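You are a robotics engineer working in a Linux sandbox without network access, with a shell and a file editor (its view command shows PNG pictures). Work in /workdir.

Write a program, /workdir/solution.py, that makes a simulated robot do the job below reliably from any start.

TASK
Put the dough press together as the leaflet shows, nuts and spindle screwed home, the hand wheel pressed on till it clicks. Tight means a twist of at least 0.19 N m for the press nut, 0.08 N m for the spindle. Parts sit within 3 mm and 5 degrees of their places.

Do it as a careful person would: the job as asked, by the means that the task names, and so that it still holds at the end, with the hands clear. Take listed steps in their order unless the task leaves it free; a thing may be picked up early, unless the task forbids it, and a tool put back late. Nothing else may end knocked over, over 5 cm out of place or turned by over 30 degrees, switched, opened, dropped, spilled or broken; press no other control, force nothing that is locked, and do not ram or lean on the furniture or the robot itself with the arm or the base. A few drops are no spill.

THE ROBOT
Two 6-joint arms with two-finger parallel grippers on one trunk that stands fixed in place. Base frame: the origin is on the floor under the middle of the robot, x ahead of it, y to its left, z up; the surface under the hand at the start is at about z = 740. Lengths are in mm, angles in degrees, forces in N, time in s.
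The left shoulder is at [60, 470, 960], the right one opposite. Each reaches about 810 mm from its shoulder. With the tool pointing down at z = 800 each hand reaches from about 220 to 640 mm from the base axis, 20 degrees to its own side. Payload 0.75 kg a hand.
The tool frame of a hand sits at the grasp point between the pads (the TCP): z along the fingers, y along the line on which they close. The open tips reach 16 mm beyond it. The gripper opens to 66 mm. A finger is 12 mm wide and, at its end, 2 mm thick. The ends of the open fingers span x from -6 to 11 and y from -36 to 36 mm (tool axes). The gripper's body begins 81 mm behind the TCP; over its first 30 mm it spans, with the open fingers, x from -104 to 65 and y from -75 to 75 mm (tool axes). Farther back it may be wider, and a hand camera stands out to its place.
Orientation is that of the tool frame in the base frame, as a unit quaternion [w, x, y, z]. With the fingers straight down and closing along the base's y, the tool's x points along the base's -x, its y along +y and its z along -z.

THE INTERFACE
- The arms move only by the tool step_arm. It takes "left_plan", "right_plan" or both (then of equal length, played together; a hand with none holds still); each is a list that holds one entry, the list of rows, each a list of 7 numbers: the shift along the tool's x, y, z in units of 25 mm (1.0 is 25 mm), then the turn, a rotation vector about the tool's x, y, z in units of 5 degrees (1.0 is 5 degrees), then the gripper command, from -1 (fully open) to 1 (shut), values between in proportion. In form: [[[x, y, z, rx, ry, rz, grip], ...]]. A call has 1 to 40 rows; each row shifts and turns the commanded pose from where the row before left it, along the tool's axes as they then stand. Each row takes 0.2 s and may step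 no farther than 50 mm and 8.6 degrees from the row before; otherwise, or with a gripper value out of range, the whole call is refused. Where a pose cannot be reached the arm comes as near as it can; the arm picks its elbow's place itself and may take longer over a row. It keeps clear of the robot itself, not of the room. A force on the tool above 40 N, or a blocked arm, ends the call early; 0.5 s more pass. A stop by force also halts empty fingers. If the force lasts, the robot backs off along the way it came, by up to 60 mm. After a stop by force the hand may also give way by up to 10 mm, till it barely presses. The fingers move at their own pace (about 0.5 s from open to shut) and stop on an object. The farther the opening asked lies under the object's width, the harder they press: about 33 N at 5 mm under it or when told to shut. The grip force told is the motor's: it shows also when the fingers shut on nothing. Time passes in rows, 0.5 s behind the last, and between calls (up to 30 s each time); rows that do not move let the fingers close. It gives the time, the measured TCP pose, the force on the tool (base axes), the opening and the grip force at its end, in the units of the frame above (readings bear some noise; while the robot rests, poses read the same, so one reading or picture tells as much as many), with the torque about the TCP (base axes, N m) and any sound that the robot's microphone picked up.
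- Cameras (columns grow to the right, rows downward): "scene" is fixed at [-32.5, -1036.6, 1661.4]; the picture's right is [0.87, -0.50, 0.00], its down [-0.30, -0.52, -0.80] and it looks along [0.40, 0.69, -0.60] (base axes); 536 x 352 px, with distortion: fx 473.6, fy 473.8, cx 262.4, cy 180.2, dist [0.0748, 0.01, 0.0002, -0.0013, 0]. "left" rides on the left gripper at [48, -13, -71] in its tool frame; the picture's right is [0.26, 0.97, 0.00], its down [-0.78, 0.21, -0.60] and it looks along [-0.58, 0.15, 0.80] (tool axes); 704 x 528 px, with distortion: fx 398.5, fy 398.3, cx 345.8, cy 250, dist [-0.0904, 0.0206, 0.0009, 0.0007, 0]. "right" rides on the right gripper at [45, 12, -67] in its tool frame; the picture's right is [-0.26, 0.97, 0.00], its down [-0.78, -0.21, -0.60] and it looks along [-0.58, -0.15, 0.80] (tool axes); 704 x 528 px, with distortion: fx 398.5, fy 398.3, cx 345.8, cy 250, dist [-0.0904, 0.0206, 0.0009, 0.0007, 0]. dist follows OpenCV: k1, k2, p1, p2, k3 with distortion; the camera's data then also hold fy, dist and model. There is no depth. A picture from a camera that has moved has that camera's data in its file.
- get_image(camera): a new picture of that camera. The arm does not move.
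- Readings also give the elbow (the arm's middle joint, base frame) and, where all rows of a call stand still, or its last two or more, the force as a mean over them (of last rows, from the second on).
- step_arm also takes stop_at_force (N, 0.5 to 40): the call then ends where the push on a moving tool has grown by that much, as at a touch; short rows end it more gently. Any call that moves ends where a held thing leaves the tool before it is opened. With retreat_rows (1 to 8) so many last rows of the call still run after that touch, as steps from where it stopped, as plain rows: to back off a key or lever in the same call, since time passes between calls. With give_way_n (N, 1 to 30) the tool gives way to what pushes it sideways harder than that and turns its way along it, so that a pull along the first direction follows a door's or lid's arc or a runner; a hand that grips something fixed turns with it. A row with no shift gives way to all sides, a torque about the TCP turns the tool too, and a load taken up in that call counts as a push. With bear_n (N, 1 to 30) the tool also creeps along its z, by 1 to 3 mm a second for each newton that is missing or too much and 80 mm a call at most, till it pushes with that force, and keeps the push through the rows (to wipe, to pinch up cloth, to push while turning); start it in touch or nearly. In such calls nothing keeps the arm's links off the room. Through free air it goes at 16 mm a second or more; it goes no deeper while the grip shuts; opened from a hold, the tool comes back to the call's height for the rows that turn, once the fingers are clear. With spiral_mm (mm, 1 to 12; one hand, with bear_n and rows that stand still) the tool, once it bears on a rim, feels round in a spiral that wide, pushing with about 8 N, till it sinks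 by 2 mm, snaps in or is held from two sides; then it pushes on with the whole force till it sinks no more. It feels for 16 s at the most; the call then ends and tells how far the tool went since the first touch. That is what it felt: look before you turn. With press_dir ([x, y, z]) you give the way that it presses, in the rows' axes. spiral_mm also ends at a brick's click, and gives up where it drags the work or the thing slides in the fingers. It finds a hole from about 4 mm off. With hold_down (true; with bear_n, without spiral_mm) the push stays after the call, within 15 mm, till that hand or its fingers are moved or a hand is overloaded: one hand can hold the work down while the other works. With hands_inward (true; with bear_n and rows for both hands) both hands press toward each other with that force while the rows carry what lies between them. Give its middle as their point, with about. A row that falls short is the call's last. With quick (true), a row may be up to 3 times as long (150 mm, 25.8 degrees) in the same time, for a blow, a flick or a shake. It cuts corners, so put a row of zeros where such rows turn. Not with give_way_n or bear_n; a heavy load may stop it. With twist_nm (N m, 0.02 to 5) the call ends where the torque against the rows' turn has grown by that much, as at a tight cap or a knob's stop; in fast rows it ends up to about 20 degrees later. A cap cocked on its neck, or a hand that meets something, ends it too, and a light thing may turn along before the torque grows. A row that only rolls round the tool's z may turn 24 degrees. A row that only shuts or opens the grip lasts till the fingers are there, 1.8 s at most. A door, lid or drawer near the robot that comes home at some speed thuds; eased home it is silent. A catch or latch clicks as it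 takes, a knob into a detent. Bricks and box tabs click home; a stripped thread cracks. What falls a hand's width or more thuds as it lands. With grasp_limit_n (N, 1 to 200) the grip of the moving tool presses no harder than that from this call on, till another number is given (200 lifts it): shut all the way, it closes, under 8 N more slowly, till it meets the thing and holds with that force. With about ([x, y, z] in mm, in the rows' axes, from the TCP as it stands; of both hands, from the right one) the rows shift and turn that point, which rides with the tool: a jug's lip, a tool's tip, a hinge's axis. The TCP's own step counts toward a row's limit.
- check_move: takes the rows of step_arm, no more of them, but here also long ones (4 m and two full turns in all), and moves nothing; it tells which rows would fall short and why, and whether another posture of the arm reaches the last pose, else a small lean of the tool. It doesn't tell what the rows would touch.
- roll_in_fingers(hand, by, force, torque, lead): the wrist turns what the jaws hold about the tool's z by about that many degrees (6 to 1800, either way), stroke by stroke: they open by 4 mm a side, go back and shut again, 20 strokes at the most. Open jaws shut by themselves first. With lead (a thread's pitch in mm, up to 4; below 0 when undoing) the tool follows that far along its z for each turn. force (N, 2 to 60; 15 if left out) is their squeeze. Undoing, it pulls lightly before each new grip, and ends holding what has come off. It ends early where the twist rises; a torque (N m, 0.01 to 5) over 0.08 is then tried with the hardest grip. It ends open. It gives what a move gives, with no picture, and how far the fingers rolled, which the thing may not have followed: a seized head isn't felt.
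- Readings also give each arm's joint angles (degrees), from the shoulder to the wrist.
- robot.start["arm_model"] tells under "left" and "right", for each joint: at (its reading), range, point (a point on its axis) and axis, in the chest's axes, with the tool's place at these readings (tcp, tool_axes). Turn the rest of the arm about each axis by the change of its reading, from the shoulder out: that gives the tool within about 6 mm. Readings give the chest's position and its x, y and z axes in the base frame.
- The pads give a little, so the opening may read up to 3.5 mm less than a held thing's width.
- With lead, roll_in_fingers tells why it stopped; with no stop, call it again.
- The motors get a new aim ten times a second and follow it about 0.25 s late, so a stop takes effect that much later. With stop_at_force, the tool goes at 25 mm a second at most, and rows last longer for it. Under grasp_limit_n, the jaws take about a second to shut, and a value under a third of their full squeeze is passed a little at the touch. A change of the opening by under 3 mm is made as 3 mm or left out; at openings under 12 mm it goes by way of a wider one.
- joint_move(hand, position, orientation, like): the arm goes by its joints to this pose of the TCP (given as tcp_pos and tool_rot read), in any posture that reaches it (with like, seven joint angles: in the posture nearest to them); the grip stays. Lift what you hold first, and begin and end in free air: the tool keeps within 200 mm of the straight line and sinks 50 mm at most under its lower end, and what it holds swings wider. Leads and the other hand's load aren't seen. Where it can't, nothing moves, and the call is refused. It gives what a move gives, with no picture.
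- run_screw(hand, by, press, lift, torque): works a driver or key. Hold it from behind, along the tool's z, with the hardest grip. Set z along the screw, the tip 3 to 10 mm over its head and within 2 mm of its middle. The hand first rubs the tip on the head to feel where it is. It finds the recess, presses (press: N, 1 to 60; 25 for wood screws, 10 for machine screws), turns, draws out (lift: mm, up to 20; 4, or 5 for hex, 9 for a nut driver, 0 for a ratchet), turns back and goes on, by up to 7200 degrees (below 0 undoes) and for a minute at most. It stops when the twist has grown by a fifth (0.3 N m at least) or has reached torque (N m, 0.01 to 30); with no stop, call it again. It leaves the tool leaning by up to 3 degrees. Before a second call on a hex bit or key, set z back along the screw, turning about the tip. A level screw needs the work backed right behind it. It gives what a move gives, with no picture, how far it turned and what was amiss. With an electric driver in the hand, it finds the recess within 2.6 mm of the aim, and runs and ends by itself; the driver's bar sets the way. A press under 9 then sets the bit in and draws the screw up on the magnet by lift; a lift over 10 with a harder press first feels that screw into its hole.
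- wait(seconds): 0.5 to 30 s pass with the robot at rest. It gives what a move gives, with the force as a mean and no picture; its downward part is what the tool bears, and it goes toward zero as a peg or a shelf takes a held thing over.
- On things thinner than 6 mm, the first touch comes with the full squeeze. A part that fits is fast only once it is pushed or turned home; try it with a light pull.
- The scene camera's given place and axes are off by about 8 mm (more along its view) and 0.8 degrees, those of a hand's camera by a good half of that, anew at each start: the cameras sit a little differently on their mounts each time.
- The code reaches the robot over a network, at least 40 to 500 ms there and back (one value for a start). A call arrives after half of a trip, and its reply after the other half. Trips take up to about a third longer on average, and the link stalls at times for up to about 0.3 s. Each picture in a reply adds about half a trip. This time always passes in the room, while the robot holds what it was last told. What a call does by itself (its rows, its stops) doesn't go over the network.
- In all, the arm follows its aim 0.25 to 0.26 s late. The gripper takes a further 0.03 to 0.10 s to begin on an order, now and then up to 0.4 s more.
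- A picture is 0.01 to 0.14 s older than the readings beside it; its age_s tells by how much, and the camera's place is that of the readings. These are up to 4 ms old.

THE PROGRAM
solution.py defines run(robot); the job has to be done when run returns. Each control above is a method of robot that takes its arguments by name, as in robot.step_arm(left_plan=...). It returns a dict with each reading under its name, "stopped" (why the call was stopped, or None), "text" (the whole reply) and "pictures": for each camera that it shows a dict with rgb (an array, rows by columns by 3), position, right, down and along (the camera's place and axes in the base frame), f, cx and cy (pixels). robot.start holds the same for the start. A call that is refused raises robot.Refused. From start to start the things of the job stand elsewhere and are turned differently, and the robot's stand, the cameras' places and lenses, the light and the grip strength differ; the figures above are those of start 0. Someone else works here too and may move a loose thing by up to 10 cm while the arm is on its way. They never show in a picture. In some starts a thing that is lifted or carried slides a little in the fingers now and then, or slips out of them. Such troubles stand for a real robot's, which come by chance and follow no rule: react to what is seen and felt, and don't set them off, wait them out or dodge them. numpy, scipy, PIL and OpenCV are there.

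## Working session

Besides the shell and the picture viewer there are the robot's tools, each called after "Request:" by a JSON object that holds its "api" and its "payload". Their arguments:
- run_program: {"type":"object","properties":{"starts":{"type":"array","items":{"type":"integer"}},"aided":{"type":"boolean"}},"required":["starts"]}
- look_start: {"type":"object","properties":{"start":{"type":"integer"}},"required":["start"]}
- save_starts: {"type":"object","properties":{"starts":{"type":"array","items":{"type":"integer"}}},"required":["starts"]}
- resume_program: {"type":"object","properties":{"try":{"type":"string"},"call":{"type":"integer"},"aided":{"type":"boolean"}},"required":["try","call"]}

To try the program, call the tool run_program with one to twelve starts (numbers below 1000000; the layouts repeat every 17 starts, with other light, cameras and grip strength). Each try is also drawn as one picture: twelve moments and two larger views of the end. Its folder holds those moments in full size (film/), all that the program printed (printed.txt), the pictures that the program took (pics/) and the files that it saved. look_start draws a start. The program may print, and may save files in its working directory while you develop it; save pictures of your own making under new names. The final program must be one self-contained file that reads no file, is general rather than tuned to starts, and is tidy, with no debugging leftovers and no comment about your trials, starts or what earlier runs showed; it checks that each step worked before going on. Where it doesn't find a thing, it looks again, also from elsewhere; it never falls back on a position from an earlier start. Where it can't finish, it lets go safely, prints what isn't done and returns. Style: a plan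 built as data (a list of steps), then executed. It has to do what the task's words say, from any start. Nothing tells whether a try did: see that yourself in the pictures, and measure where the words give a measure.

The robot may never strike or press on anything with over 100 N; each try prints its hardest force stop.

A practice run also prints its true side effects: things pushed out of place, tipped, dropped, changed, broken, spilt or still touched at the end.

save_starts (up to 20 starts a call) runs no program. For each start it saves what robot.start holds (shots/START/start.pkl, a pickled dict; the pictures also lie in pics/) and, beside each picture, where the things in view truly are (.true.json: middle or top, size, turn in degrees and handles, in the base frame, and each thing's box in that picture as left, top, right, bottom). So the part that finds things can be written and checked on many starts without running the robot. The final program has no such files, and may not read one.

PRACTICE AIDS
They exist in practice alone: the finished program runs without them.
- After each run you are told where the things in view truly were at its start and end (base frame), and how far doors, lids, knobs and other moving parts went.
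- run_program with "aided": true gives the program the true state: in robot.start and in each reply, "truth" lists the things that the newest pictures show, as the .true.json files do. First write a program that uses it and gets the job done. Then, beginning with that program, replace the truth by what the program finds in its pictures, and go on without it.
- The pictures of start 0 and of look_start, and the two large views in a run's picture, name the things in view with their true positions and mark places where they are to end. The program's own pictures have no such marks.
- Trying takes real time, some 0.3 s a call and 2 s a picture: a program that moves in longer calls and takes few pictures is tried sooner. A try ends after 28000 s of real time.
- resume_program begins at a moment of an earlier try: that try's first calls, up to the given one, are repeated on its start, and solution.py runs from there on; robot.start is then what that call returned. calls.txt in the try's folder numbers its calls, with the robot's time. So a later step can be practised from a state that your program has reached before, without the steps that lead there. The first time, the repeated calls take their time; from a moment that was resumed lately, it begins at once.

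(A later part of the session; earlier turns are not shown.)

```bash
cd /workdir; ls runs | tail -15; grep -v "^    send\|creep\|steer" runs/035_start64/log.txt | cut -c1-260 | head -150
```

```text
026_start68
026_start69
026_start70
026_start71
026_start72
026_start73
027_start64
028_start64
029_start64
030_start64
031_start64
032_start64
033_start64
034_start64
035_start64
=== STEP 10 put the yoke on the studs t 532.2 cpu 0.37 calls 293
 pry -100.0 [ 602.72 -164.89  743.1 ] 0.08
  draw -100 120 20 3.3 3.26
  route left [ 320.  430. 1020.] cost 0.0 room 26.11 1 1
  route right [ 603.68 -195.35  819.85] cost 0.44 room 30.0 1 3
  loose yoke 0 (0.83, 0.95, 1.78, 163.55) [-3.29  4.19  4.6  -0.1   0.25 -0.32]
  find yoke [([599.0, -168.0, 748.0], 0, 0.82, 0.95, 1.77, 164.5), ([599.0, -167.0, 747.0], 0, 0.78, 0.95, 1.72, 165.33), ([599.0, -167.0, 746.0], 0, 0.73, 0.95, 1.68, 165.16)]
  snap s001_yoke
  loose yoke 0 (0.81, 0.96, 1.77, 222.82) [-0.44  0.47  0.65  0.11  0.06 -0.12]
  snap s002_yoke
  closed yoke 25.4 29.1 [ 0.81 -0.73  0.04  0.14 -0.31 -0.2 ]
  held yoke 0.77 191.9 [-0.63 -0.11 -0.18 -0.86 -0.97  0.17]
  snap s003_held
  loose yoke 1 (0.82, 0.95, 1.77, 194.7) [1.43 1.86 0.22 0.09 0.17 0.31]
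  snap s004_yoke
 pry 3.61 [497.86 -39.43 747.01] 0.69
  hold down [  3.42   4.81 -20.76  16.79  21.77   0.24  24.68  36.89  21.43]
  route right [ 553.42 -110.47  777.86] cost 2.4 room 30.0 5 9
  route left [478.36   7.38 823.84] cost 0.4 room 30.0 1 3
  loose yoke 1 (0.76, 0.94, 1.7, 222.7) [ 4.78 -7.11 -2.12  0.13 -0.19  0.39]
  find yoke [([502.0, -32.0, 745.0], 0, 0.77, 0.94, 1.71, 222.62), ([503.0, -32.0, 745.0], 0, 0.76, 0.94, 1.69, 223.64)]
  snap s005_yoke
  loose yoke 0 (0.73, 0.95, 1.68, 193.43) [-0.17 -0.25  0.34 -0.01 -0.11  0.03]
  snap s006_yoke
  closed yoke 25.7 28.6 [-1.49 -0.08 -0.55  0.43  0.26 -0.35]
  held yoke 0.71 181.35 [ 0.82  0.15  0.36  0.01 -0.19 -0.12]
  snap s007_held
  pry 0.0 0.0 28 18 [[1.9, -0.2, 0.1], [2.4, 0.8, 18.0]] [([500.0, -39.0, 755.0], -67.0)]
  waited 618.9 None 
  snap s008_pry
  pry 0.87 0.34 28 18 [[-6.1, 6.2, -14.3], [7.8, 3.2, 27.3]] [([496.0, -46.0, 755.0], -68.0)]
  waited 631.1 None 
  snap s009_pry
  pry 1.7 0.49 28 18 [[-13.5, 12.3, -13.8], [4.9, 2.4, 28.4]] [([496.0, -47.0, 756.0], -68.0)]
  waited 643.2 None 
  snap s010_pry
  pry 2.05 0.27 28 18 [[0.9, -0.6, -15.7], [3.4, 0.5, 29.5]] [([496.0, -48.0, 756.0], -68.0)]
  waited 655.4 None 
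  snap s011_pry
  pry 2.57 0.25 28 18 [[-1.8, 0.9, -16.3], [4.3, 0.2, 29.4]] [([497.0, -48.0, 756.0], -68.0)]
  waited 667.5 None 
  snap s012_pry
  pry 3.03 0.25 28 18 [[-2.7, 1.3, -18.0], [2.4, -0.2, 29.3]] [([497.0, -49.0, 757.0], -68.0)]
  waited 679.6 None 
  snap s013_pry
  pry 3.62 0.25 28 18 [[-3.7, 3.4, -17.1], [2.5, 0.2, 30.3]] [([497.0, -49.0, 757.0], -68.0)]
  waited 691.7 None 
  snap s014_pry
  pry 4.28 0.25 28 18 [[-4.2, 4.0, -17.9], [3.1, -0.9, 29.1]] [([497.0, -49.0, 758.0], -68.0)]
  waited 703.9 None 
  snap s015_pry
  pry 4.18 0.55 28 18 [[3.7, -3.8, -17.7], [2.1, -0.5, 30.2]] [([497.0, -49.0, 758.0], -68.0)]
  waited 716.0 None 
  snap s016_pry
  pry 4.68 0.55 28 18 [[2.6, -2.8, -17.6], [1.6, -0.8, 29.4]] [([498.0, -49.0, 758.0], -68.0)]
  waited 728.1 None 
  snap s017_pry
  pry 5.28 0.55 28 18 [[2.8, -1.5, -17.6], [2.4, -0.9, 29.1]] [([498.0, -50.0, 759.0], -68.0)]
  waited 740.3 None 
  snap s018_pry
  pry 5.94 0.56 28 18 [[-3.6, 3.0, -16.0], [2.0, -0.2, 29.0]] [([498.0, -50.0, 759.0], -68.0)]
  waited 752.5 None 
  snap s019_pry
  pry 7.26 0.46 28 18 [[-4.5, 3.1, -16.5], [2.2, -0.9, 29.0]] [([498.0, -50.0, 760.0], -68.0)]
  waited 764.6 None 
  snap s020_pry
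  pry 7.86 0.46 28 18 [[1.9, -2.3, -16.6], [1.6, -0.1, 28.7]] [([498.0, -50.0, 760.0], -68.0)]
  waited 776.8 None 
  snap s021_pry
  pry 9.23 0.46 28 18 [[0.2, -1.8, -16.3], [0.5, -1.6, 30.1]] [([499.0, -50.0, 760.0], -68.0)]
  waited 788.9 None 
  snap s022_pry
  pry 11.16 0.37 28 18 [[4.4, -4.4, -15.4], [1.2, -1.7, 29.7]] [([499.0, -50.0, 760.0], -68.0)]
  waited 801.0 None 
  snap s023_pry
  pry 18.26 0.14 28 18 [[-0.5, 2.1, -10.6], [2.0, -1.6, 28.4]] [([500.0, -51.0, 761.0], -68.0)]
TROUBLE the yoke slipped out of the fingers
  stand left 0 0 0 [-0.02  0.06  0.03  0.   -0.   -0.02]
  stand left 4 0 0 [-0.09  0.11  0.04  0.   -0.01 -0.05]
  stand left 12 0 0 [-0.85  0.35  0.02 -0.01  0.   -0.12]
  watch ribbon die (0, 0.0, 0.0, 0) [ 0.01  0.02 -0.07 -0.1   0.02  0.07] z 13.93 tcp [-202.08   -7.07   61.29]
  snap s024_watch
  truth [('press barrel', [-0.5, 30.8, 95.0]), ('piston', [-0.5, 30.8, 103.0])] believed held None stand [294.0, 31.0, 823.0] 166.0
  route right [ 320. -430. 1020.] cost 1.6 room 30.0 9 1
  route left [267.03 118.53 871.18] cost 1.6 room 20.86 5 5
    regain [ 0.16  1.05  0.22 -0.09  0.23 -0.08] 
  stand left 0 0.62 327.2 [-0.52  0.79  0.06  0.13 -0.01 -0.  ]
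  watch ribbon die (0.76, 0.96, 1.5, 183.12) [-0.04  0.34  0.48  0.11 -0.39  0.24] z 14.48 tcp [ 48.   -74.38 133.08]
  snap s025_watch
  truth [('ribbon die', [-1.2, -40.5, 22.0]), ('noodle die', [-0.5, 30.8, 63.0]), ('press barrel', [-0.5, 30.8, 95.0]), ('piston', [-0.5, 30.8, 103.0])] believed held None stand [294.0, 31.0, 823.0] 166.0
  stand left 0 0.64 339.19 [-0.35  0.53  0.02  0.09 -0.02 -0.02]
  watch barrel (0.85, 1, 1.85, 117.63) [-0.6  -0.17  0.87  0.21 -0.03  0.  ] z 66.68 tcp [ 48.06 -74.53 132.94]
  snap s026_watch
  truth [('ribbon die', [-1.2, -40.5, 22.0]), ('noodle die', [-0.5, 30.8, 63.0]), ('press barrel', [-0.5, 30.8, 95.0]), ('piston', [-0.5, 30.8, 103.0])] believed held None stand [294.0, 31.0, 823.0] 166.0
  stand left 0 0.63 340.18 [-0.29  0.45  0.09  0.08 -0.01 -0.01]
  watch piston (0.69, 0.24, 0.6, 35.19) [-0.06 -0.23  0.71 -0.21  0.01  0.  ] z 71.51 tcp [ 48.1  -74.59 132.84]
  snap s027_watch
  truth [('ribbon die', [-1.2, -40.5, 22.0]), ('noodle die', [-0.5, 30.8, 63.0]), ('press barrel', [-0.5, 30.8, 95.0]), ('piston', [-0.5, 30.8, 103.0])] believed held None stand [294.0, 31.0, 823.0] 166.0
  route left [421.21  44.45 937.47] cost 0.0 room 29.15 1 1
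  snap s028_lookout
  find yoke [([504.0, -45.0, 749.0], 0, 0.69, 0.95, 1.63, 190.84), ([503.0, -45.0, 750.0], 5, 0.76, 0.95, 1.63, 189.8), ([506.0, -46.0, 746.0], 0, 0.63, 0.95, 1.58, 188.73)]
  route left [451.88  -7.58 834.16] cost 0.4 room 30.0 1 3
  loose yoke 0 (0.74, 0.92, 1.66, 235.54) [ 1.75  0.35  2.79  0.46 -0.5   0.13]
  find yoke [([504.0, -44.0, 751.0], 1, 0.73, 0.92, 1.64, 235.56), ([504.0, -44.0, 751.0], 1, 0.72, 0.92, 1.63, 235.52), ([503.0, -43.0, 752.0], 3, 0.79, 0.92, 1.63, 236.07)]
  leaning 2 (0.8, 0.92, 1.71, 237.11)
  snap s029_yoke
  measured yoke [503.62 -43.58 761.53] 1 (0.74, 0.92, 1.66, 235.54) truly [([500.0, -50.0, 761.0], -69.0)]
  route left [509.27  22.98 840.3 ] cost 0.8 room 30.0 3 3
  second side (0.82, 0.94, 1.76, 235.55) [-0.67 -0.02  0.33  0.75 -0.64  0.42]
  snap s030_side
 pry 4.21 [503.48 -43.53 751.68] 0.86
  hold down [14.98 12.14 -9.85 29.28 29.43 10.91 38.32 47.8  31.94]
  route left [ 320.  430. 1020.] cost 0.4 room 30.0 3 1
  route right [550.35 -97.5  777.86] cost 1.6 room 30.0 1 9
    regain [-0.18  0.95  0.91 -0.1   0.06 -0.01] 
  route left [485.17   4.51 828.12] cost 0.4 room 30.0 1 3
  loose yoke 1 (0.58, 0.94, 1.52, 218.51) [-1.82 -5.86 -2.53  0.04 -0.33 -0.48]
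  find yoke [([510.0, -43.0, 749.0], 1, 0.56, 0.94, 1.5, 221.69), ([510.0, -44.0, 748.0], 0, 0.54, 0.94, 1.47, 221.5), ([506.0, -41.0, 755.0], 37, 0.5, 0.93, 1.35, 209.81)]
  leaning 6 (0.82, 0.96, 1.78, 216.19)
  snap s031_yoke
  measured yoke [508.06 -40.33 760.74] 6 (0.82, 0.96, 1.78, 216.19) truly [([505.0, -47.0, 761.0], -69.0)]
  loose yoke 6 (0.76, 0.95, 1.71, 225.21) [-0.06 -0.42  0.37 -0.27  0.11 -0.06]
  leaning 5 (0.77, 0.95, 1.71, 191.55)
  snap s032_yoke
  measured yoke [508.46 -40.25 761.08] 6 (0.76, 0.95, 1.71, 225.21) truly [([505.0, -47.0, 761.0], -69.0)]
  closed yoke 25.7 29.4 [ 0.64 -0.51 -0.52  0.31 -0.33  0.02]
  held yoke 0.77 164.78 [ 0.79 -0.17 -0.06 -0.13  0.1  -0.02]
  snap s033_held
  pry 0.0 0.0 28 18 [[5.4, -0.2, 0.6], [-0.6, -1.6, 18.9]] [([505.0, -47.0, 760.0], -69.0)]
TROUBLE the yoke slipped out of the fingers
  stand left 0 0 0 [-0.01 -0.05 -0.   -0.02 -0.01  0.01]
  stand left 4 0 0 [-0.13 -0.11  0.07  0.   -0.01  0.06]
  stand left 12 0 0 [-0.86  0.32  0.02 -0.01  0.   -0.12]
  watch ribbon die (0, 0.0, 0.0, 0) [ 0.01  0.05 -0.05  0.07  0.06  0.01] z 13.95 tcp [-199.93  -11.29   42.07]
  snap s034_watch
  truth [('press barrel', [-0.5, 30.8, 95.0]), ('piston', [-0.5, 30.8, 103.0])] believed held None stand [294.0, 31.0, 823.0] 166.0
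  route right [ 320. -430. 1020.] cost 1.6 room 30.0 9 1
  route left [267.25 118.16 871.16] cost 1.6 room 18.33 7 3
    regain [ 0.15  0.65  0.62 -0.26  0.07  0.14] 
  stand left 0 0.64 339.29 [-0.01  0.24 -0.12  0.1  -0.09 -0.03]
  watch ribbon die (0.75, 0.95, 1.49, 183.09) [-0.07  0.38  0.4   0.17 -0.29 -0.01] z 14.4 tcp [ 46.49 -73.8  132.62]
  snap s035_watch
  truth [('ribbon die', [-1.2, -40.5, 22.0]), ('noodle die', [-0.5, 30.8, 63.0]), ('press barrel', [-0.5, 30.8, 95.0]), ('piston', [-0.5, 30.8, 103.0])] believed held None stand [294.0, 31.0, 823.0] 166.0
  stand left 0 0.64 339.29 [-0.08  0.26 -0.12  0.09 -0.07 -0.02]
  watch barrel (0.85, 1, 1.85, 114.85) [-0.58 -0.3   0.8   0.24 -0.06  0.  ] z 66.6 tcp [ 46.54 -73.89 132.5 ]
  snap s036_watch
  truth [('ribbon die', [-1.2, -40.5, 22.0]), ('noodle die', [-0.5, 30.8, 63.0]), ('press barrel', [-0.5, 30.8, 95.0]), ('piston', [-0.5, 30.8, 103.0])] believed held None stand [294.0, 31.0, 823.0] 166.0
  stand left 0 0.64 337.28 [ 0.02  0.23 -0.13  0.1  -0.09 -0.02]
  watch piston (0.68, 0.25, 0.59, 35.34) [-0.1  -0.28  0.66 -0.09 -0.25  0.  ] z 71.46 tcp [ 46.64 -73.93 132.4 ]
  snap s037_watch
```

```bash
cd /workdir; cat dev/dbg.py; cat src/55_things.py; cat src/65_grips.py
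```

```text
import pickle, time, os, sys
np.set_printoptions(precision=2, suppress=True, linewidth=220)
def log(*a):
    tidy = lambda x: round(float(x), 2) if isinstance(x, (float, np.floating)) else tuple(map(tidy, x)) if isinstance(x, tuple) else x
    with open('log.txt', 'a') as f: print(*map(tidy, a), file=f)
def extra(r): return [l for l in r['text'].split('\n') if l and not l.startswith(('t:', 'left_', 'right_', 'chest', 'left j', 'right j', 'stops so far'))] or ''
def overlay(view, items, sc=1.5):
    im = cv2.resize(view.rgb[:, :, ::-1], None, fx=sc, fy=sc, interpolation=cv2.INTER_CUBIC)
    im = (255 * (im / 255.) ** 0.8).astype(np.uint8)
    cs, _ = cv2.findContours(view.free.astype(np.uint8), cv2.RETR_LIST, cv2.CHAIN_APPROX_SIMPLE)
    cv2.polylines(im, [(c * sc).astype(np.int32) for c in cs], True, (120, 120, 0), 1)
    for k, (m, T) in enumerate(items):
        e = view.edges(m, T, items[:k] + items[k + 1:])
        for p in (e.pixels + 0.5) * sc - 0.5: cv2.circle(im, tuple((p * 16).round().astype(int).tolist()), 18, [(0, 255, 255), (255, 0, 255), (0, 255, 0), (255, 255, 0), (0, 0, 255)][k % 5], -1, cv2.LINE_AA, 4)
    return im[::-1, ::-1].copy()
SNAP=[0]
def snap(tag, view, items):
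    back = inv(view.arm.camera(view)); SNAP[0] += 1
    im = overlay(view, [(m, back @ T) for m, T in items], 1.5); name = 's%03d_%s' % (SNAP[0], tag.replace(' ', '_'))
    with open('snaps.pkl', 'ab') as f: pickle.dump(dict(name=name, png=cv2.imencode('.png', view.rgb)[1], lens=view.lens, free=np.packbits(view.free), hand=view.arm.hand, gap=view.arm.gap, mount=view.arm.mount, camera=inv(back), items=[([k for k, v in globals().items() if v is m][0], back @ T) for m, T in items]), f)
    cv2.imwrite(name + '.jpg', im, [cv2.IMWRITE_JPEG_QUALITY, 88]); log('  snap', name)
RESUME = None
def checkpoint(bench, number, name):
    t = max(a.reply['t'] for a in bench.arms.values())
    log('=== STEP', number, name, 't', t, 'cpu', time.process_time(), 'calls', CALLS[0])
    ix = lambda a: None if a is None else a.name
    d = dict(number=number, state=bench.gauge.state.copy(), doubt=bench.gauge.doubt.copy(), found=bench.stand_found, touched=bench.stand_touched, calls=CALLS[0], snap=SNAP[0],
             things={t.name: {k: v for k, v in vars(t).items() if k not in ('shape', 'holds', 'grabs', 'name', 'hand', 'least')} for t in bench.things},
             arms={h: {k: v for k, v in vars(a).items() if k not in ('robot', 'error', 'reply', 'held', 'hold')} for h, a in bench.arms.items()})
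    pickle.dump(d, open('state_%02d.pkl' % number, 'wb'))
    return number >= STOP
STOP = 99
CALLS = [0]; TRUTH = {}
INJECT = 0; DROPS = Counter(); DICE = []
def inject(bench, robot, k):
    if not DICE: DICE.append(np.random.default_rng(INJECT * 1000 + int(''.join(c for c in os.getcwd().split('start')[-1].split('_')[0] if c.isdigit()) or 0)))
    key = [x for x in k if x.endswith('_plan')][0]; arm = bench.arms[key[:-5]]; rows = np.array(k[key][0]); dice = DICE[0]
    if not arm.held or len(k) > 1 or DROPS[arm.held.name] >= 1 + (arm.held.hand == 'right' and arm.held.name != 'yoke') or arm.opening: return None
    far = norm(rows[:, :3], axis=1) * 25
    if far.sum() < 3 or dice.random() > 1.02 - np.exp(-far.sum() / 450): return None
    i = dice.choice(len(rows), p=(far + 1) / (far + 1).sum()); rows = rows[:i + 2]
    rows[i:, 6] = max(-1, 1 - 2 * (arm.gap + 12) / FULL_OPENING)
    robot.step_arm(**{key: [rows.tolist() + [[0] * 6 + [rows[-1, 6]]]]})
    r = robot.step_arm(**{key: [[[0] * 6 + [1]] * 3]}); DROPS[arm.held.name] += 1
    log('  INJECTED', arm.held.name, r[arm.hand + '_tcp_pos'], r[arm.hand + '_finger_gap'])
    return dict(r, stopped='injected')
def truly(part):
    name = {'barrel': 'press barrel', 'first nut': 'press nut', 'second nut': 'press nut'}.get(part.name, part.name)
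    return [(t['centre'], t.get('yaw')) for t in TRUTH.get('now') or [] if t['name'] == name]
def restore(bench):
    robot = bench.robot
    class Spy:
        start, Refused = robot.start, robot.Refused
        def __getattr__(self, name):
            def call(**k):
                CALLS[0] += 1
                r = name == 'step_arm' and INJECT and inject(bench, robot, k) or getattr(robot, name)(**k)
                if name == 'get_image': TRUTH['now'] = r.get('truth')
                return r
            return call
    bench.robot = Spy()
    for a in bench.arms.values(): a.robot = bench.robot
    if not RESUME: return 0
    d = pickle.load(open(RESUME, 'rb'))
    bench.gauge.state[:], bench.gauge.doubt, bench.stand_found = d['state'], d['doubt'], d['found']
    if 'active' in d:
        for h, a in bench.arms.items(): a.parked = h != d['active']
    for t in bench.things: vars(t).update(d['things'][t.name])
    for h, a in bench.arms.items(): vars(a).update(d['arms'][h])
    CALLS[0] = d['calls'] + 3; bench.stand_touched = d.get('touched', True)
    return d['number']
def compare(bench, arm, stand):
    tr = TRUTH.get('now') or []
    st = [t for t in tr if t['name'] == 'press stand']
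    if not st: return
    S = frame(Rz(st[0]['yaw']), (*st[0]['centre'][:2], TABLE))
    S = min([S @ frame(Rz(k)) for k in (0, 90, 180, 270)], key=lambda s: abs(wrap(heading(s[:2, 0]) - heading(stand[:2, 0]))))
    near = [(t['name'], apply(inv(S), t['centre']).round(1).tolist()) for t in tr if 'centre' in t and t is not st[0] and norm(apply(inv(S), t['centre'])[:2]) < 90]
    log('  truth', near, 'believed held', apply(inv(stand) @ arm.pose @ arm.grip, (0, 0, arm.held.shape.height / 2)) if arm.held else None, 'stand', st[0]['centre'], st[0]['yaw'])
plain_run = run
def run(robot):
    if RESUME:
        robot.start.update({k: v for k, v in robot.wait(seconds=0.5).items() if k != 'pictures'})
        robot.start['pictures'] = {h: robot.get_image(camera=h)['pictures'][h] for h in SIDE}
    plain_run(robot)


# ---------------------------------------------------------------- the things and how they are found

Sighting = namedtuple('Sighting', 'pose quality paint merit seen')

UPRIGHT, ANY_TILT = np.zeros(1), np.arange(-180, 180, 5)
HALF_TURNS, ANY_TURN = np.array([0, 180]), np.arange(0, 360, 15)

# A place for the pads: the part's width there, the height on the part, the point (x, z) of the pads that goes to that
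# height, the tool's tilts against the part's axis at which the camera sees the part go in, the tool's turns, and by
# how much wider than the part the fingers open.
Hold = namedtuple('Hold', 'width height pad tilts turns play', defaults=[np.arange(-25, 71, 5), ANY_TURN, 10])
Hold.opening = property(lambda hold: hold.width + hold.play)


class Thing:
    def __init__(self, name, shape, hand, *holds, least=0.5, more=()):
        """The holds serve to put it on the press; these and more serve to move it about.  least: the poorest fit to believe."""
        self.name, self.shape, self.hand, self.holds, self.least = name, shape, hand, holds, least
        self.grabs = [hold._replace(tilts=ANY_TILT) for hold in (*holds, *more) if hold.tilts is not UPRIGHT]
        self.pose = self.seat = self.last = self.missed = None
        self.dropped, self.jammed, self.mistaken = False, False, []

    @property
    def middle(self):
        return apply(self.pose, (0, 0, self.shape.height / 2))

    @property
    def is_lost(self):
        return self.dropped and self.pose is None and self.seat is None and self.last is not None

    def lose(self, near):
        self.pose, self.seat, self.last, self.dropped = None, None, near, True

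    def believes(self, sighting):
        return sighting.quality >= self.least and sighting.seen >= 22 and sighting.quality + sighting.paint / 2 >= self.least + 0.2

    def is_sure(self, sighting):
        return sighting.merit >= self.least + 0.8 or sighting.quality >= self.least + 0.2


def parts():
    """The parts of the press, the easiest to tell first."""
    def at_tips(width, height):
        return Hold(width, height, (3.5, 13), play=6)

    wheel = Hold(49.5, 7.5, (3.5, 11), turns=np.arange(22.5, 360, 45))
    return [*[Thing(name, shape, 'left', Hold(52, 8.5, (3.5, 12)), more=[at_tips(52, 4), at_tips(52, 10)])
              for name, shape in (('noodle die', NOODLE_DIE), ('ribbon die', RIBBON_DIE))],
            Thing('piston', PISTON, 'left', Hold(16, 56, (3.5, 8)), more=[Hold(16, 40, (3.5, 12)), Hold(43, 5, (3.5, 11))]),
            Thing('barrel', BARREL, 'left', Hold(51, 40, (3, 5)), least=0.6, more=[Hold(51, 29, (3.5, 8))]),
            Thing('yoke', YOKE, 'right', Hold(26, 7.5, (3.5, 11), turns=HALF_TURNS), Hold(24, 17, (3.5, 12.5))),
            Thing('hand wheel', WHEEL, 'right', wheel, more=[wheel._replace(height=11, pad=(3.5, 13), play=7)]),
            *[Thing(name, NUT, 'right', Hold(25.4, 9.5, (1.5, 11), UPRIGHT), Hold(25.4, 9.5, (3.5, 11)),
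                    more=[at_tips(25.4, 7), at_tips(25.4, 13)]) for name in ('first nut', 'second nut')],
            Thing('spindle', SPINDLE, 'right', Hold(22, 37, (1.5, 11), UPRIGHT), Hold(22, 36, (3, 9), np.arange(55, 71, 5)),
                  least=0.4, more=[Hold(11.6, 20, (3.5, 11)), at_tips(10, 49)])]


def slot_heading(view, T):
    """Which way the slots run on a ribbon die that lies at T."""
    spots = grid(*[np.linspace(-12, 12, 61)] * 2, [DIE_TOP]).reshape(61, 61, 3)
    pixels = view.project(apply(T, spots))
    across_x, across_y = np.gradient(sample(view.tone, pixels).mean(2))
    shown = view.cells(pixels)[2] & (norm(spots[..., :2], axis=2) < 12)
    return np.degrees(np.angle(((across_y - 1j * across_x)[shown] ** 2).sum())) / 2


def judge(view, shape, match, others):
    inside, outside = (share[0] for share in view.painted(shape, match.pose, match.pose[None], others)) if shape.finish else (1, 0)
    return Sighting(view.arm.camera(view) @ match.pose, match.quality, inside, match.quality + inside - 0.7 * outside, match.seen)


def sight(view, shape, T, sigma, others=(), height=2.5, tilt=0.5):
    """Measures a thing that lies about at the pose T; others (shape, pose) may hide it.  Poses are in the base frame."""
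    back, into = inv(view.arm.camera(view)), carry(frame(T[:3, :3]) @ shift(z=-shape.height / 2))
    turn = 15 if shape is WHEEL else min(1.5 * sigma, 500 / shape.radius)
    doubt = into @ spread(sigma, sigma, height, tilt, tilt, turn) @ into.T
    others = [(other, back @ pose) for other, pose in others]
    match = view.locate(shape, back @ T, doubt, others)
    if shape is RIBBON_DIE:
        match = match._replace(pose=match.pose @ frame(Rz(slot_heading(view, match.pose))))
    return judge(view, shape, match, others)


def weight(sighting):
    """Of two ways of lying that fit a picture alike, the one that accounts for more of its edges weighs more."""
    return sighting.merit + 0.4 * np.log(sighting.seen + 1)


def agreement(view, shape, T):
    T = inv(view.arm.camera(view)) @ T
    return view.scan(shape, T, T[None], 4)[0]


def search(view, shape, tilts, spots, floor, sway, others=(), yaws=None):
    """Sightings of a thing that lies over one of the spots at one of the tilts, give or take sway."""
    back, poses, scores, found = inv(view.arm.camera(view)), [], [], []
    for tilt in tilts:
        level = apply(shape.resting(tilt, 0, (0, 0), floor), (0, 0, shape.height / 2))[2]
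        P, turns = apply(back, np.c_[spots, np.full(len(spots), level)]), yaws
        rows, columns, free = view.cells(view.project(P))
        if yaws is None:
            free &= (P[:, 2] > 60) & (P[:, 2] < 620) & (view.busy[rows, columns] > 0.01)
            if shape.finish:
                free &= cv2.blur(view.paints[shape.finish], (9, 9))[rows, columns] > 0.35
            period = 360 if tilt % 180 else shape.period
            turns = np.arange(0, period, max(min(15, 400 / shape.radius), 2.5 * sway)) if period else [0]
        patch = np.where(free | (yaws is not None), (spots // max(90, 2 * shape.radius)) @ (1, 100), np.nan)
        for inside in (patch == k for k in np.unique(patch[~np.isnan(patch)])):
            width = float(np.clip(900 / P[inside, 2].mean(), 2 + shape.radius / 70, 6))
            for yaw in turns:
                poses.append(shape.resting(tilt, yaw, spots[inside], floor))
                scores.append(view.scan(shape, back @ poses[-1][inside.sum() // 2], back @ poses[-1], width, most=50))
    if not poses:
        return []
    poses, scores = np.concatenate(poses), np.concatenate(scores)
    ends, least = apply(poses, [(0, 0, 0), (0, 0, shape.height)]), max(0.2, 0.55 * scores.max())
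    while len(found) < 3 and scores.max() > least:
        best = scores.argmax()
        one = sight(view, shape, poses[best], 3 + shape.radius / 70, others, 2.5 + sway / 4, sway)
        found.append(one._replace(merit=one.merit - (sway + max(floor - 2 - shape.lowest(one.pose), 0)) / 100))
        scores[norm(ends - ends[best], axis=2).max(1) < 18] = 0
    return found


# ---------------------------------------------------------------- choosing grips

Grip = namedtuple('Grip', 'score arm hold tool')
NONE = -100.0


def grips(hold, turns):
    """The tool's poses in the part's frame, by tilt and turn."""
    return frame(Rz(turns)[None] @ Ry(hold.tilts)[:, None] @ DOWN, (0, 0, hold.height)) @ shift(-hold.pad[0], 0, -hold.pad[1])


def rate(bench, arm, part, pose, hold, tools, spare=1, taking=False):
    """How good each of the tool's poses is to come down on, to take the part at this pose or to put it there."""
    balls, solids, floor = hand_balls(arm.hand, hold.opening), bench.solids(part), part.shape.lowest(pose) - 4
    tools, score = pose @ tools, np.full(tools.shape[:-2], NONE)
    joints = np.minimum(slack(inverse(arm.hand, tools)), slack(inverse(arm.hand, shift(z=35) @ tools)))
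    ok = (joints > 3 * spare - 1.5) & (lean(tools) > 107)
    ok[ok] = (part.shape.distance(apply(inv(pose) @ tools[ok], balls[:, :3])) - balls[:, 3]).min(-1, initial=9) > -1.5
    if taking or floor < TRAY_FLOOR:
        balls = np.vstack([hand_balls(arm.hand, hold.width)[:24], balls])
    else:
        balls, floor = balls[balls[:, 2] < 8], TABLE - 5
    if ok.any():
        room = np.min([bench.clearance(shift(z=rise) @ tools[ok], balls, solids, floor) for rise in (0, 25, 55)], 0)
        body = (apply(tools[ok], balls[-14:, :3])[..., 2] - balls[-14:, 3]).min(1) - floor - 7
        room, roll = np.minimum(room, body), inverse(arm.hand, tools[ok])[:, 5]
        worth = 0.3 * np.minimum(joints[ok], 10) + 0.8 * np.minimum(room, 8) - 0.04 * (180 - lean(tools[ok])) - 0.012 * abs(roll)
        score[ok] = np.where(room > 2 * spare - 1.5, worth, NONE)
    return score


def takings(bench, part, pose, holds, spare=1):
    """For each arm and hold, how good each grip is to take the part at this pose."""
    return [(arm, hold, rate(bench, arm, part, pose, hold, grips(hold, hold.turns), spare, True) - 2 * rank)
            for arm in bench.arms.values() for rank, hold in enumerate(holds)]


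def best_grip(bench, part, ways, goal, turns, spare=1):
    """The best of the ways to take the part such that it can be put at goal, turned by one of turns."""
    best = Grip(NONE, None, None, None)
    for arm, hold, taking in ways:
        some = taking.max(1) > NONE
        if some.any():
            ends, which = np.unique((hold.turns[:, None] + turns) % 360, return_inverse=True)
            putting = rate(bench, arm, part, goal, hold, grips(hold, ends)[some], spare)[:, which.reshape(len(hold.turns), -1)].max(2)
            score = np.where(np.minimum(taking[some], putting) > NONE, taking[some] + putting, NONE)
            if score.max() > best.score:
                best = Grip(score.max(), arm, hold, grips(hold, hold.turns)[some][np.unravel_index(score.argmax(), score.shape)])
    return best
```

```bash
cd /workdir; grep -n "pry \|TROUBLE\|closed\|  held\|waited.*[a-z]' *\]" runs/035_start64/log.txt | sed -n 22,90p | cut -c1-200; grep -n -A8 "pry 0.0 0.0" runs/035_start64/log.txt | cut -c1-260 | sed -n 10,50p
```

```text
150:  pry 11.16 0.37 28 18 [[4.4, -4.4, -15.4], [1.2, -1.7, 29.7]] [([499.0, -50.0, 760.0], -68.0)]
155:  pry 18.26 0.14 28 18 [[-0.5, 2.1, -10.6], [2.0, -1.6, 28.4]] [([500.0, -51.0, 761.0], -68.0)]
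158:TROUBLE the yoke slipped out of the fingers
199: pry 4.21 [503.48 -43.53 751.68] 0.86
236:  closed yoke 25.7 29.4 [ 0.64 -0.51 -0.52  0.31 -0.33  0.02]
237:  held yoke 0.77 164.78 [ 0.79 -0.17 -0.06 -0.13  0.1  -0.02]
239:  pry 0.0 0.0 28 18 [[5.4, -0.2, 0.6], [-0.6, -1.6, 18.9]] [([505.0, -47.0, 760.0], -69.0)]
242:TROUBLE the yoke slipped out of the fingers
283: pry 2.85 [503.24 -49.26 751.81] 3.13
320:  closed yoke 25.7 29.3 [ 0.1   0.24 -1.21 -0.32 -1.18  0.18]
321:  held yoke 0.74 164.68 [ 0.34  0.14  0.17 -0.3  -0.01 -0.23]
323:  pry 0.0 0.0 28 18 [[5.0, -1.3, -0.7], [7.8, 5.6, 14.0]] [([504.0, -53.0, 761.0], -70.0)]
326:  waited 953.6 stopped (right hand): the force on the tool passed its limit at 40 N (the readings are from after the stop); the commanded pose is now the measured one ['stopped (right hand): the f
328:  pry 5.46 0.19 28 18 [[-1.7, 1.7, -1.7], [6.1, 4.2, 0.8]] [([503.0, -62.0, 760.0], -70.0)]
333:  pry 46.0 0.13 28 18 [[4.4, -4.1, -5.1], [5.8, 4.2, 18.7]] [([502.0, -64.0, 761.0], -70.0)]
335:TROUBLE the yoke slipped out of the fingers
401:  closed yoke 22.2 29.0 [ 0.32 -1.03 -0.62  0.15 -0.41  0.46]
403:  held yoke 0.83 198.0 [-0.13 -0.39 -0.12 -2.    0.03 -0.46]
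414:TROUBLE the yoke slipped out of the fingers
458: pry 3.17 [483.39 -51.36 752.8 ] 3.23
492:  closed yoke 25.7 29.3 [-0.61 -0.1  -1.28  0.38  0.74 -0.29]
493:  held yoke 0.74 172.63 [ 0.58 -0.12  0.08 -0.07  0.12  0.07]
495:  pry 0.0 0.0 28 18 [[-0.1, -0.7, 0.2], [2.0, 0.9, 17.2]] [([487.0, -51.0, 761.0], -70.0)]
500:  pry 1.2 0.16 26 18 [[-2.1, 0.8, -1.0], [2.8, 4.4, 0.8]] [([484.0, -57.0, 761.0], -71.0)]
505:  pry 40.65 -0.04 26 18 [[4.0, -3.2, -5.1], [7.2, 3.6, 16.6]] [([485.0, -62.0, 761.0], -70.0)]
507:TROUBLE the yoke slipped out of the fingers
--
239:  pry 0.0 0.0 28 18 [[5.4, -0.2, 0.6], [-0.6, -1.6, 18.9]] [([505.0, -47.0, 760.0], -69.0)]
240-    send 4 875.8 lag [-0.16 -2.59 -2.15 -0.16 -2.02  0.18] 
241-    send 4 877.8 lag [-0.24  2.99  1.27 -1.16  0.91 -0.56] ['stopped in row 4 (right hand): the force on the tool passed its limit at 40 N (the readings are from after the stop); the commanded pose is now the measured one']
242-TROUBLE the yoke slipped out of the fingers
243-  stand left 0 0 0 [-0.01 -0.05 -0.   -0.02 -0.01  0.01]
244-  stand left 4 0 0 [-0.13 -0.11  0.07  0.   -0.01  0.06]
245-  stand left 12 0 0 [-0.86  0.32  0.02 -0.01  0.   -0.12]
246-  watch ribbon die (0, 0.0, 0.0, 0) [ 0.01  0.05 -0.05  0.07  0.06  0.01] z 13.95 tcp [-199.93  -11.29   42.07]
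247-  snap s034_watch
--
323:  pry 0.0 0.0 28 18 [[5.0, -1.3, -0.7], [7.8, 5.6, 14.0]] [([504.0, -53.0, 761.0], -70.0)]
324-    send 4 949.5 lag [ 0.01 -2.35 -1.86 -0.04 -1.52 -0.04] 
325-    send 4 951.0 lag [ 0.1   2.94  2.22 -1.35  1.29 -1.14] 
326-  waited 953.6 stopped (right hand): the force on the tool passed its limit at 40 N (the readings are from after the stop); the commanded pose is now the measured one ['stopped (right hand): the force on the tool passed its limit at 40 N (the readings are 
327-  snap s044_pry
328-  pry 5.46 0.19 28 18 [[-1.7, 1.7, -1.7], [6.1, 4.2, 0.8]] [([503.0, -62.0, 760.0], -70.0)]
329-    send 4 955.6 lag [-0.35 -2.69 -1.12 -0.38 -1.5   0.11] 
330-    send 4 957.1 lag [ 0.    3.47  1.93 -0.84  0.65 -1.66] 
331-  waited 965.8 None 
--
495:  pry 0.0 0.0 28 18 [[-0.1, -0.7, 0.2], [2.0, 0.9, 17.2]] [([487.0, -51.0, 761.0], -70.0)]
496-    send 4 1092.5 lag [-0.17 -2.13 -1.97  0.34 -1.6  -0.39] 
497-    send 4 1094.5 lag [ 0.14  3.18  2.34 -2.01  1.05 -0.85] ['stopped in row 4 (left hand): the force on the tool passed its limit at 40 N (the readings are from after the stop); the commanded pose is now the measured one']
498-  waited 1095.7 None 
499-  snap s067_pry
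500-  pry 1.2 0.16 26 18 [[-2.1, 0.8, -1.0], [2.8, 4.4, 0.8]] [([484.0, -57.0, 761.0], -71.0)]
501-    send 4 1097.6 lag [-0.1  -1.95 -1.75 -0.61 -0.39  0.29] 
502-    send 4 1099.1 lag [-0.14  3.32  1.89 -1.53  0.63 -1.04] 
503-  waited 1107.8 None 
```

```bash
cd /workdir; cat dev/exp_prop.py; cat dev/exp.py | head -80; ls runs/035_start64 | head -100 | tr '\n' ' '; tail -30 runs/035_start64/calls.txt | cut -c1-200
```

```text
def truth_now(arm):
    v = arm.picture(); return v, {t['name']: t for t in TRUTH.get('now') or []}
def tell(bench, arm, tag):
    v, tr = truth_now(arm)
    log('EXP', tag, 't', arm.reply['t'], [(a.hand, a.pose[:3, 3].round(1).tolist(), arm.reply[a.hand + '_contact_force']) for a in bench.arms.values() if not a.parked], 'gap', arm.gap, [(k, tr[k]['centre'], tr[k].get('yaw')) for k in ('yoke', 'yoke tray') if k in tr])
    if arm.held: measure_held(arm, v)
    snap(tag, v, [(YOKE, arm.pose @ arm.grip)] if arm.held else [])
    return tr
def bar_grip(bench, arm, part, along):
    hold = part.holds[0]._replace(height=9 if abs(along) < 30 else 5, pad=(3.5, 11))
    tools = shift(x=along) @ grips(hold, hold.turns)
    trays = [t.pose for t in bench.trays]
    for t in bench.trays: t.pose = None
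    sc = rate(bench, arm, part, part.pose, hold, tools, 0, True)
    for t, p in zip(bench.trays, trays): t.pose = p
    k = np.unravel_index(sc.argmax(), sc.shape); log('EXP grip', arm.hand, sc.max(), hold.tilts[k[0]], hold.turns[k[1]])
    return Grip(0, arm, hold, tools[k])
def take_low(bench, part, grip):
    glide = grip.arm.glide
    grip.arm.glide = lambda T, *a, **k: True if grip.arm.held else glide(T, *a, **k)
    try: return take(bench, part, grip)
    finally: del grip.arm.glide
def experiment(bench):
    part, right, left = bench.parts['yoke'], bench.arms['right'], bench.arms['left']
    tray, wheel = bench.trays[1], bench.parts['hand wheel']
    place = frame(p=(474, 10, TABLE))
    for _ in range(3):
        g = best_grip(bench, wheel, takings(bench, wheel, wheel.pose, wheel.grabs), place, ANY_TURN)
        if take(bench, wheel, g): break
    set_down(bench, g.arm, best_turn(bench, g.arm, place, ANY_TURN))
    W = wheel.pose[:3, 3]; log('EXP wheel', W)
    out = np.sign(part.pose[1, 0])
    for _ in range(3):
        if take_low(bench, part, bar_grip(bench, right, part, -14 * out)): break
    rel = inv(right.pose @ right.grip) @ tray.pose
    Y = right.pose @ right.grip
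    R = Rz(20) @ Y[:3, :3]; d = R[:, 0] * out
    goal = frame(R, (W[0] - 62 * d[0], W[1] - 62 * d[1], Y[2, 3] + 4))
    right.glide(shift(z=4) @ right.pose, 0.1, free=False)
    right.glide(frame(p=-45 * d) @ goal @ inv(right.grip), 0.15, free=False)
    goal[2, 3] = 762
    right.steer(frame(p=-45 * d) @ goal @ inv(right.grip))
    tell(bench, right, 'raised')
    right.steer(goal @ inv(right.grip))
    right.budge(np.array([0, 0, -10]))
    tell(bench, right, 'dragged')
    let_go(right, 45)
    part.dropped = True
    bench.measure(part, right.picture(), 4)
    tell(bench, right, 'free')
    tray.pose = part.pose @ rel
    best = None
    spots = {'right': [apply(part.pose, (-k * out, -28 * out, -1)) for k in (27, 45, 60)], 'left': [apply(part.pose, (-k * out, j * out, -1)) for k in (24,) for j in (28, 40, 55)]}
    Ts = {h: [pointing(h, spot, p, r) @ shift(z=-16) for spot in spots[h] for p in range(10, 55, 7) for r in range(-90, 91, 45)] for h in spots}
    Ts = {h: [T for T in Ts[h] if slack(inverse(h, T)) > 2 and bench.clearance(T[None], hand_balls(h, 0)[24:], bench.solids())[0] > 2] for h in Ts}
    a, b = hand_balls('right', 0), hand_balls('left', 0)
    gap, Tr, Tl = max((((norm(apply(A, a[:, :3])[:, None] - apply(B, b[:, :3]), axis=-1) - a[:, 3:] - b[:, 3]).min(), A, B) for A in Ts['right'] for B in Ts['left']), key=lambda x: min(x[0], 25) + 0.05 * (lean(x[1]) + lean(x[2])))
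    log('EXP apart', gap, lean(Tr), lean(Tl), Tr[:3, 3], Tl[:3, 3])
    park, bench.park = bench.park, lambda arm: None
    for arm, T in ((right, Tr), (left, Tl)):
        arm.opening = 0
        bench.go(arm, shift(z=20) @ T)
        arm.creep(T, (10, 3))
        arm.glide(shift(z=-2) @ T, 0.05, free=False)
    rests = {arm: arm.command.copy() for arm in (left, right)}
    force = {left: 0, right: 0}
    for k in range(9):
        for arm in (left, right):
            felt = norm(arm.reply[arm.hand + '_contact_force']) if k else 0
            if felt < 34:
                force[arm] += min(8, 36 - felt)
                arm.send(np.linspace(arm.command, rests[arm] + arm.yielding((0, 0, -force[arm])), 4)[1:])
        left.take(bench.robot.wait(seconds=5)); right.take(left.reply)
        tell(bench, right, 'press%d' % k)
    for arm in (left, right):
        arm.send(np.linspace(arm.command, rests[arm], 4)[1:])
    tell(bench, right, 'eased')
    for arm in (left, right):
        arm.glide(shift(z=60) @ arm.pose, 0.2, free=False)
    tell(bench, right, 'off')
    bench.park = park
PLAN[10:] = [('experiment', experiment)]; TRIES = 1
def truth_now(arm):
    v = arm.picture(); return v, {t['name']: t for t in TRUTH.get('now') or []}
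def tell(bench, arm, tag):
    v, tr = truth_now(arm)
    log('EXP', tag, 't', arm.reply['t'], [(a.hand, a.pose[:3, 3].round(1).tolist(), arm.reply[a.hand + '_contact_force']) for a in bench.arms.values() if not a.parked], 'gap', arm.gap, [(k, tr[k]['centre'], tr[k].get('yaw')) for k in ('yoke', 'yoke tray') if k in tr])
    if arm.held: measure_held(arm, v)
    snap(tag, v, [(YOKE, arm.pose @ arm.grip)] if arm.held else [])
    return tr
def bar_grip(bench, arm, part, along):
    hold = part.holds[0]._replace(height=9 if along * part.pose[1, 0] < 0 else 4, pad=(3.5, 11))
    tools = shift(x=along) @ grips(hold, hold.turns)
    trays = [t.pose for t in bench.trays]
    for t in bench.trays: t.pose = None
    sc = rate(bench, arm, part, part.pose, hold, tools, 0, True)
    for t, p in zip(bench.trays, trays): t.pose = p
    k = np.unravel_index(sc.argmax(), sc.shape); log('EXP grip', arm.hand, sc.max(), hold.tilts[k[0]], hold.turns[k[1]])
    return Grip(0, arm, hold, tools[k])
def take_low(bench, part, grip):
    glide = grip.arm.glide
    grip.arm.glide = lambda T, *a, **k: True if grip.arm.held else glide(T, *a, **k)
    try: return take(bench, part, grip)
    finally: del grip.arm.glide
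def experiment(bench):
    part, right = bench.parts['yoke'], bench.arms['right']
    out = np.sign(part.pose[1, 0])
    for _ in range(3):
        if take_low(bench, part, bar_grip(bench, right, part, ALONG * out)): break
    Y = right.pose @ right.grip; grip = right.grip.copy()
    side = np.sign((inv(Y) @ bench.trays[1].pose)[1, 3])
    for k in range(1, 19):
        goal = shift(z=5) @ Y @ shift(y=13 * side) @ frame(Rx(-side * 1.5 * (k + 1))) @ shift(y=-13 * side) @ inv(grip)
        right.glide(goal, 0.1, free=False)
        right.budge(0.6 * (goal - right.pose)[:3, 3])
        right.take(bench.robot.wait(seconds=10))
        tell(bench, right, 'roll%d' % k)
        log('EXP   turned', between(Y, right.pose @ right.grip), 'slip', between(grip, right.grip), 'T', right.reply['right_wrist_torque'])
    right.glide(shift(z=25) @ right.pose, 0.1, free=False)
    tell(bench, right, 'up')
    right.glide(Y @ inv(right.grip), 0.1, free=False)
    let_go(right)
ALONG = 26
PLAN[10:] = [('experiment', experiment)]; TRIES = 1
calls.txt film film.png log.txt pics printed.txt s001_yoke.jpg s002_yoke.jpg s003_held.jpg s004_yoke.jpg s005_yoke.jpg s006_yoke.jpg s007_held.jpg s008_pry.jpg s009_pry.jpg s010_pry.jpg s011_pry.jpg s012_pry.jpg s013_pry.jpg s014_pry.jpg s015_pry.jpg s016_pry.jpg s017_pry.jpg s018_pry.jpg s019_pry.jpg s020_pry.jpg s021_pry.jpg s022_pry.jpg s023_pry.jpg s024_watch.jpg s025_watch.jpg s026_watch.jpg s027_watch.jpg s028_lookout.jpg s029_yoke.jpg s030_side.jpg s031_yoke.jpg s032_yoke.jpg s033_held.jpg s034_watch.jpg s035_watch.jpg s036_watch.jpg s037_watch.jpg s038_lookout.jpg s039_yoke.jpg s040_side.jpg s041_yoke.jpg s042_yoke.jpg s043_held.jpg s044_pry.jpg s045_pry.jpg s046_watch.jpg s047_watch.jpg s048_watch.jpg s049_watch.jpg s050_lookout.jpg s051_yoke.jpg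 s052_side.jpg s053_yoke.jpg s054_yoke.jpg s055_held.jpg s056_watch.jpg s057_watch.jpg s058_watch.jpg s059_watch.jpg s060_watch.jpg s061_lookout.jpg s062_yoke.jpg s063_side.jpg s064_yoke.jpg s065_yoke.jpg s066_held.jpg s067_pry.jpg s068_pry.jpg s069_watch.jpg s070_watch.jpg s071_watch.jpg s072_watch.jpg snaps.pkl solution.py state_10.pkl state_15.pkl 524 1077.7 s step_arm
525 1077.9 s get_image
526 1083.0 s step_arm
527 1083.2 s get_image
528 1085.3 s step_arm
529 1087.2 s step_arm
530 1089.0 s step_arm
531 1090.5 s step_arm
532 1090.7 s get_image
533 1092.5 s step_arm
534 1094.5 s step_arm
535 1095.7 s wait
536 1095.9 s get_image
537 1097.6 s step_arm
538 1099.1 s step_arm
539 1107.8 s wait
540 1108.0 s get_image
541 1109.2 s step_arm
542 1109.4 s get_image
543 1113.0 s step_arm
544 1114.0 s joint_move
545 1117.9 s step_arm
546 1120.1 s step_arm
547 1121.0 s joint_move
548 1124.7 s step_arm
549 1126.5 s step_arm
550 1126.7 s get_image
551 1127.2 s get_image
552 1127.7 s get_image
553 1131.2 s step_arm
```

```bash
cd /workdir; cat dev/t12.py; cat dev/t32.py; sed -n 1,75p src/60_bench.py; grep -n "def slack" -A8 src/10_math.py; grep -n "def pointing" -A10 src/*.py
```

```text
import sys,pickle,time,os; sys.path.insert(0,'/workdir'); os.chdir('/tmp')
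import solution as S
from solution import *
S.log=lambda *a: print(*a)
class R:
    start=pickle.load(open('/workdir/shots/0/start.pkl','rb'))
    class Refused(Exception): pass
def load(run,step):
    b=Bench(R); S.RESUME='/workdir/runs/%s/state_%02d.pkl'%(run,step); restore(b); return b
if __name__=='__main__':
  for run in ('017_start34','017_start39','017_start36'):
    b=load(run,11); seat=PLAN[11][2]; part=b.parts['spindle']
    g=best_grip(b,part,part.pose,b.gauge.stand@shift(z=seat.stop)@seat.place,seat.turns,part.holds[1:2],b.arms.values())
    print(run,g.score,b.gauge.state[24:])
    if g.score==NONE: continue
    arm=g.arm; arm.held,arm.hold,arm.grip,arm.opening=part,g.hold,inv(g.tool),0; part.pose=None; arm.gap=22
    goal=best_turn(b,arm,shift(z=seat.stop)@b.gauge.stand@seat.place,seat.turns)
    print(arm.hand,'grip[0,2]',arm.grip[0,2],'tilt',np.degrees(np.arctan2(g.tool[2,0],-g.tool[2,2])))
    arm.reading=inverse(arm.hand,shift(z=seat.entry-seat.stop+10)@goal@inv(arm.grip))-arm.error[:6]; arm.parked=False
    t=time.process_time(); Ts=side_views(b,arm); print(time.process_time()-t)
    h=b.other(arm)
    for T in Ts:
        t=time.process_time(); b.route(h,T); h.reading=inverse(h.hand,T); print('   ',h.reading.round(),round(time.process_time()-t,2))
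import sys; sys.argv=['x']
exec(open('/workdir/dev/t12.py').read().split("if __name__")[0])
b=load('026_start64',10); part=b.parts['yoke']
print(is_jammed(b,part))
class Done(Exception): pass
def fake(bench,part,grip,helped=False): print('take',grip.arm.hand,lean(part.pose@grip.tool)); raise Done
S.take=fake; t=time.process_time()
try: pry_loose(b,part)
except Done: print(time.process_time()-t)


# ---------------------------------------------------------------- the bench: what stands where, and ways through it

ROBOT_FRONT, ROBOT_TOP, CRUISE = 185, 835, 822
PLATFORM = Shape(900, 95, Box((-300, -700, 0), (ROBOT_FRONT, 700, ROBOT_TOP - TABLE), 'T', step=100))
LOOKOUTS = [((520, 380), 400, 0), ((520, 200), 400, 0), ((330, 290), 380, -15), ((330, 110), 380, -15), ((500, 0), 440, 10)]
STAND_VIEWS = [(300, 10, 0), (300, 10, 60), (350, 32, 0), (300, 10, -60)]


class Bench:
    def __init__(self, robot):
        self.robot = robot
        self.arms = {hand: Arm(robot, hand) for hand in SIDE}
        self.gauge, self.stand_found, self.stand_touched = Gauge(list(self.arms.values())), False, False
        self.parts = {part.name: part for part in parts()}
        self.trays = [Thing(hand + ' tray', TRAY, hand, least=0.35) for hand in SIDE]
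        self.socket = Thing('socket', SOCKET, 'right', least=0.55)
        self.things = [*self.trays, *self.parts.values(), self.socket]

    def mounted(self, skip=None):
        """The parts on the press, with their poses in the stand's frame."""
        return [(part.shape, part.seat) for part in self.parts.values() if part.seat is not None and part is not skip]

    def solids(self, skip=None):
        """The shape and pose of all that stands on the table."""
        found = [(TRAY_RIM if thing.shape is TRAY else thing.shape, thing.pose) for thing in self.things
                 if thing.pose is not None and thing.seat is None and thing is not skip]
        if self.stand_found:
            found += [(shape, self.gauge.stand @ seat) for shape, seat in [(STAND, np.eye(4)), *self.mounted(skip)]]
        return found

    @property
    def far_edge(self):
        """Where the leaflet may begin, behind the trays."""
        return max([tray.middle[0] + 152 for tray in self.trays if tray.pose is not None], default=690)

    def clearance(self, tools, balls, solids, floor=TABLE):
        """At each of the tool's poses, how far the balls that ride on it keep from the room."""
        P, r = apply(tools, balls[:, :3]), balls[:, 3]
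        room = np.minimum(P[..., 2] - floor, 0.94 * (self.far_edge - P[..., 0]) + 0.34 * (P[..., 2] - TABLE))
        for shape, pose in [(PLATFORM, shift(z=TABLE)), *solids]:
            near = (norm(P[..., :2] - pose[:2, 3], axis=-1) - r < shape.radius + shape.height * np.sin(np.radians(lean(pose))) + 30) \
                & (P[..., 2] - r < pose[2, 3] + shape.height + min(shape.radius, 26) + 5)
            if near.any():
                room[near] = np.minimum(room[near], shape.distance(apply(inv(pose), P[near])))
        return np.minimum((room - r).min(-1), 30)

    def balls(self, arm):
        balls = hand_balls(arm.hand, max(arm.opening, arm.gap))
        if arm.held:
            rim = apply(arm.grip, arm.held.shape.rim[::max(1, len(arm.held.shape.rim) // 45)])
            balls = np.vstack([balls, np.c_[rim, np.zeros(len(rim))]])
        return balls

    @property
    def at_work(self):
        return min(self.arms.values(), key=lambda arm: arm.parked)

    def other(self, arm):
        return next(one for one in self.arms.values() if one is not arm)

    def route(self, arm, goal):
        """Joint angles that lead straight up, across and straight down to the goal."""
        balls, solids, rises = self.balls(arm), self.solids(), np.arange(0, 261, 10.0)
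        columns = [joints_for(arm.hand, frame(p=np.outer(rises, (0, 0, 1))) @ T) for T in (arm.pose, goal)]
        costs = []
        for column in columns:
            tools = forward(arm.hand, column)
            room, low = self.clearance(tools, balls, solids), (apply(tools, balls[:, :3])[..., 2] - balls[:, 3]).min(1)
            costs.append(4 * np.maximum(min(room[0], 3) - 1 - np.minimum.accumulate(room), 0) + 0.02 * rises
                         + np.maximum(18 - room, 0) + 0.3 * np.maximum(CRUISE - low, 0))
        choices = [(costs[0][i] + costs[1][j], i, j) for i in range(0, len(rises), 2) for j in range(0, len(rises), 2)]
        best = None
        for cost, i, j in sorted(choices):
159:def slack(q):
160-    """How many degrees the joints have left to their nearest limit."""
161-    return np.minimum(q - JOINT_MIN, JOINT_MAX - q).min(-1)
162-
163-
164-def pointing(hand, p, pitch=0, roll=0):
165-    """A tool pose at p that leans outward from the hand's shoulder by pitch."""
166-    p = np.asarray(p, float)
167-    return frame(Rz(heading(p - SHOULDER[hand])) @ Ry(-np.asarray(pitch, float)) @ DOWN @ Rz(roll), p)
src/10_math.py:164:def pointing(hand, p, pitch=0, roll=0):
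src/10_math.py-165-    """A tool pose at p that leans outward from the hand's shoulder by pitch."""
src/10_math.py-166-    p = np.asarray(p, float)
src/10_math.py-167-    return frame(Rz(heading(p - SHOULDER[hand])) @ Ry(-np.asarray(pitch, float)) @ DOWN @ Rz(roll), p)
```

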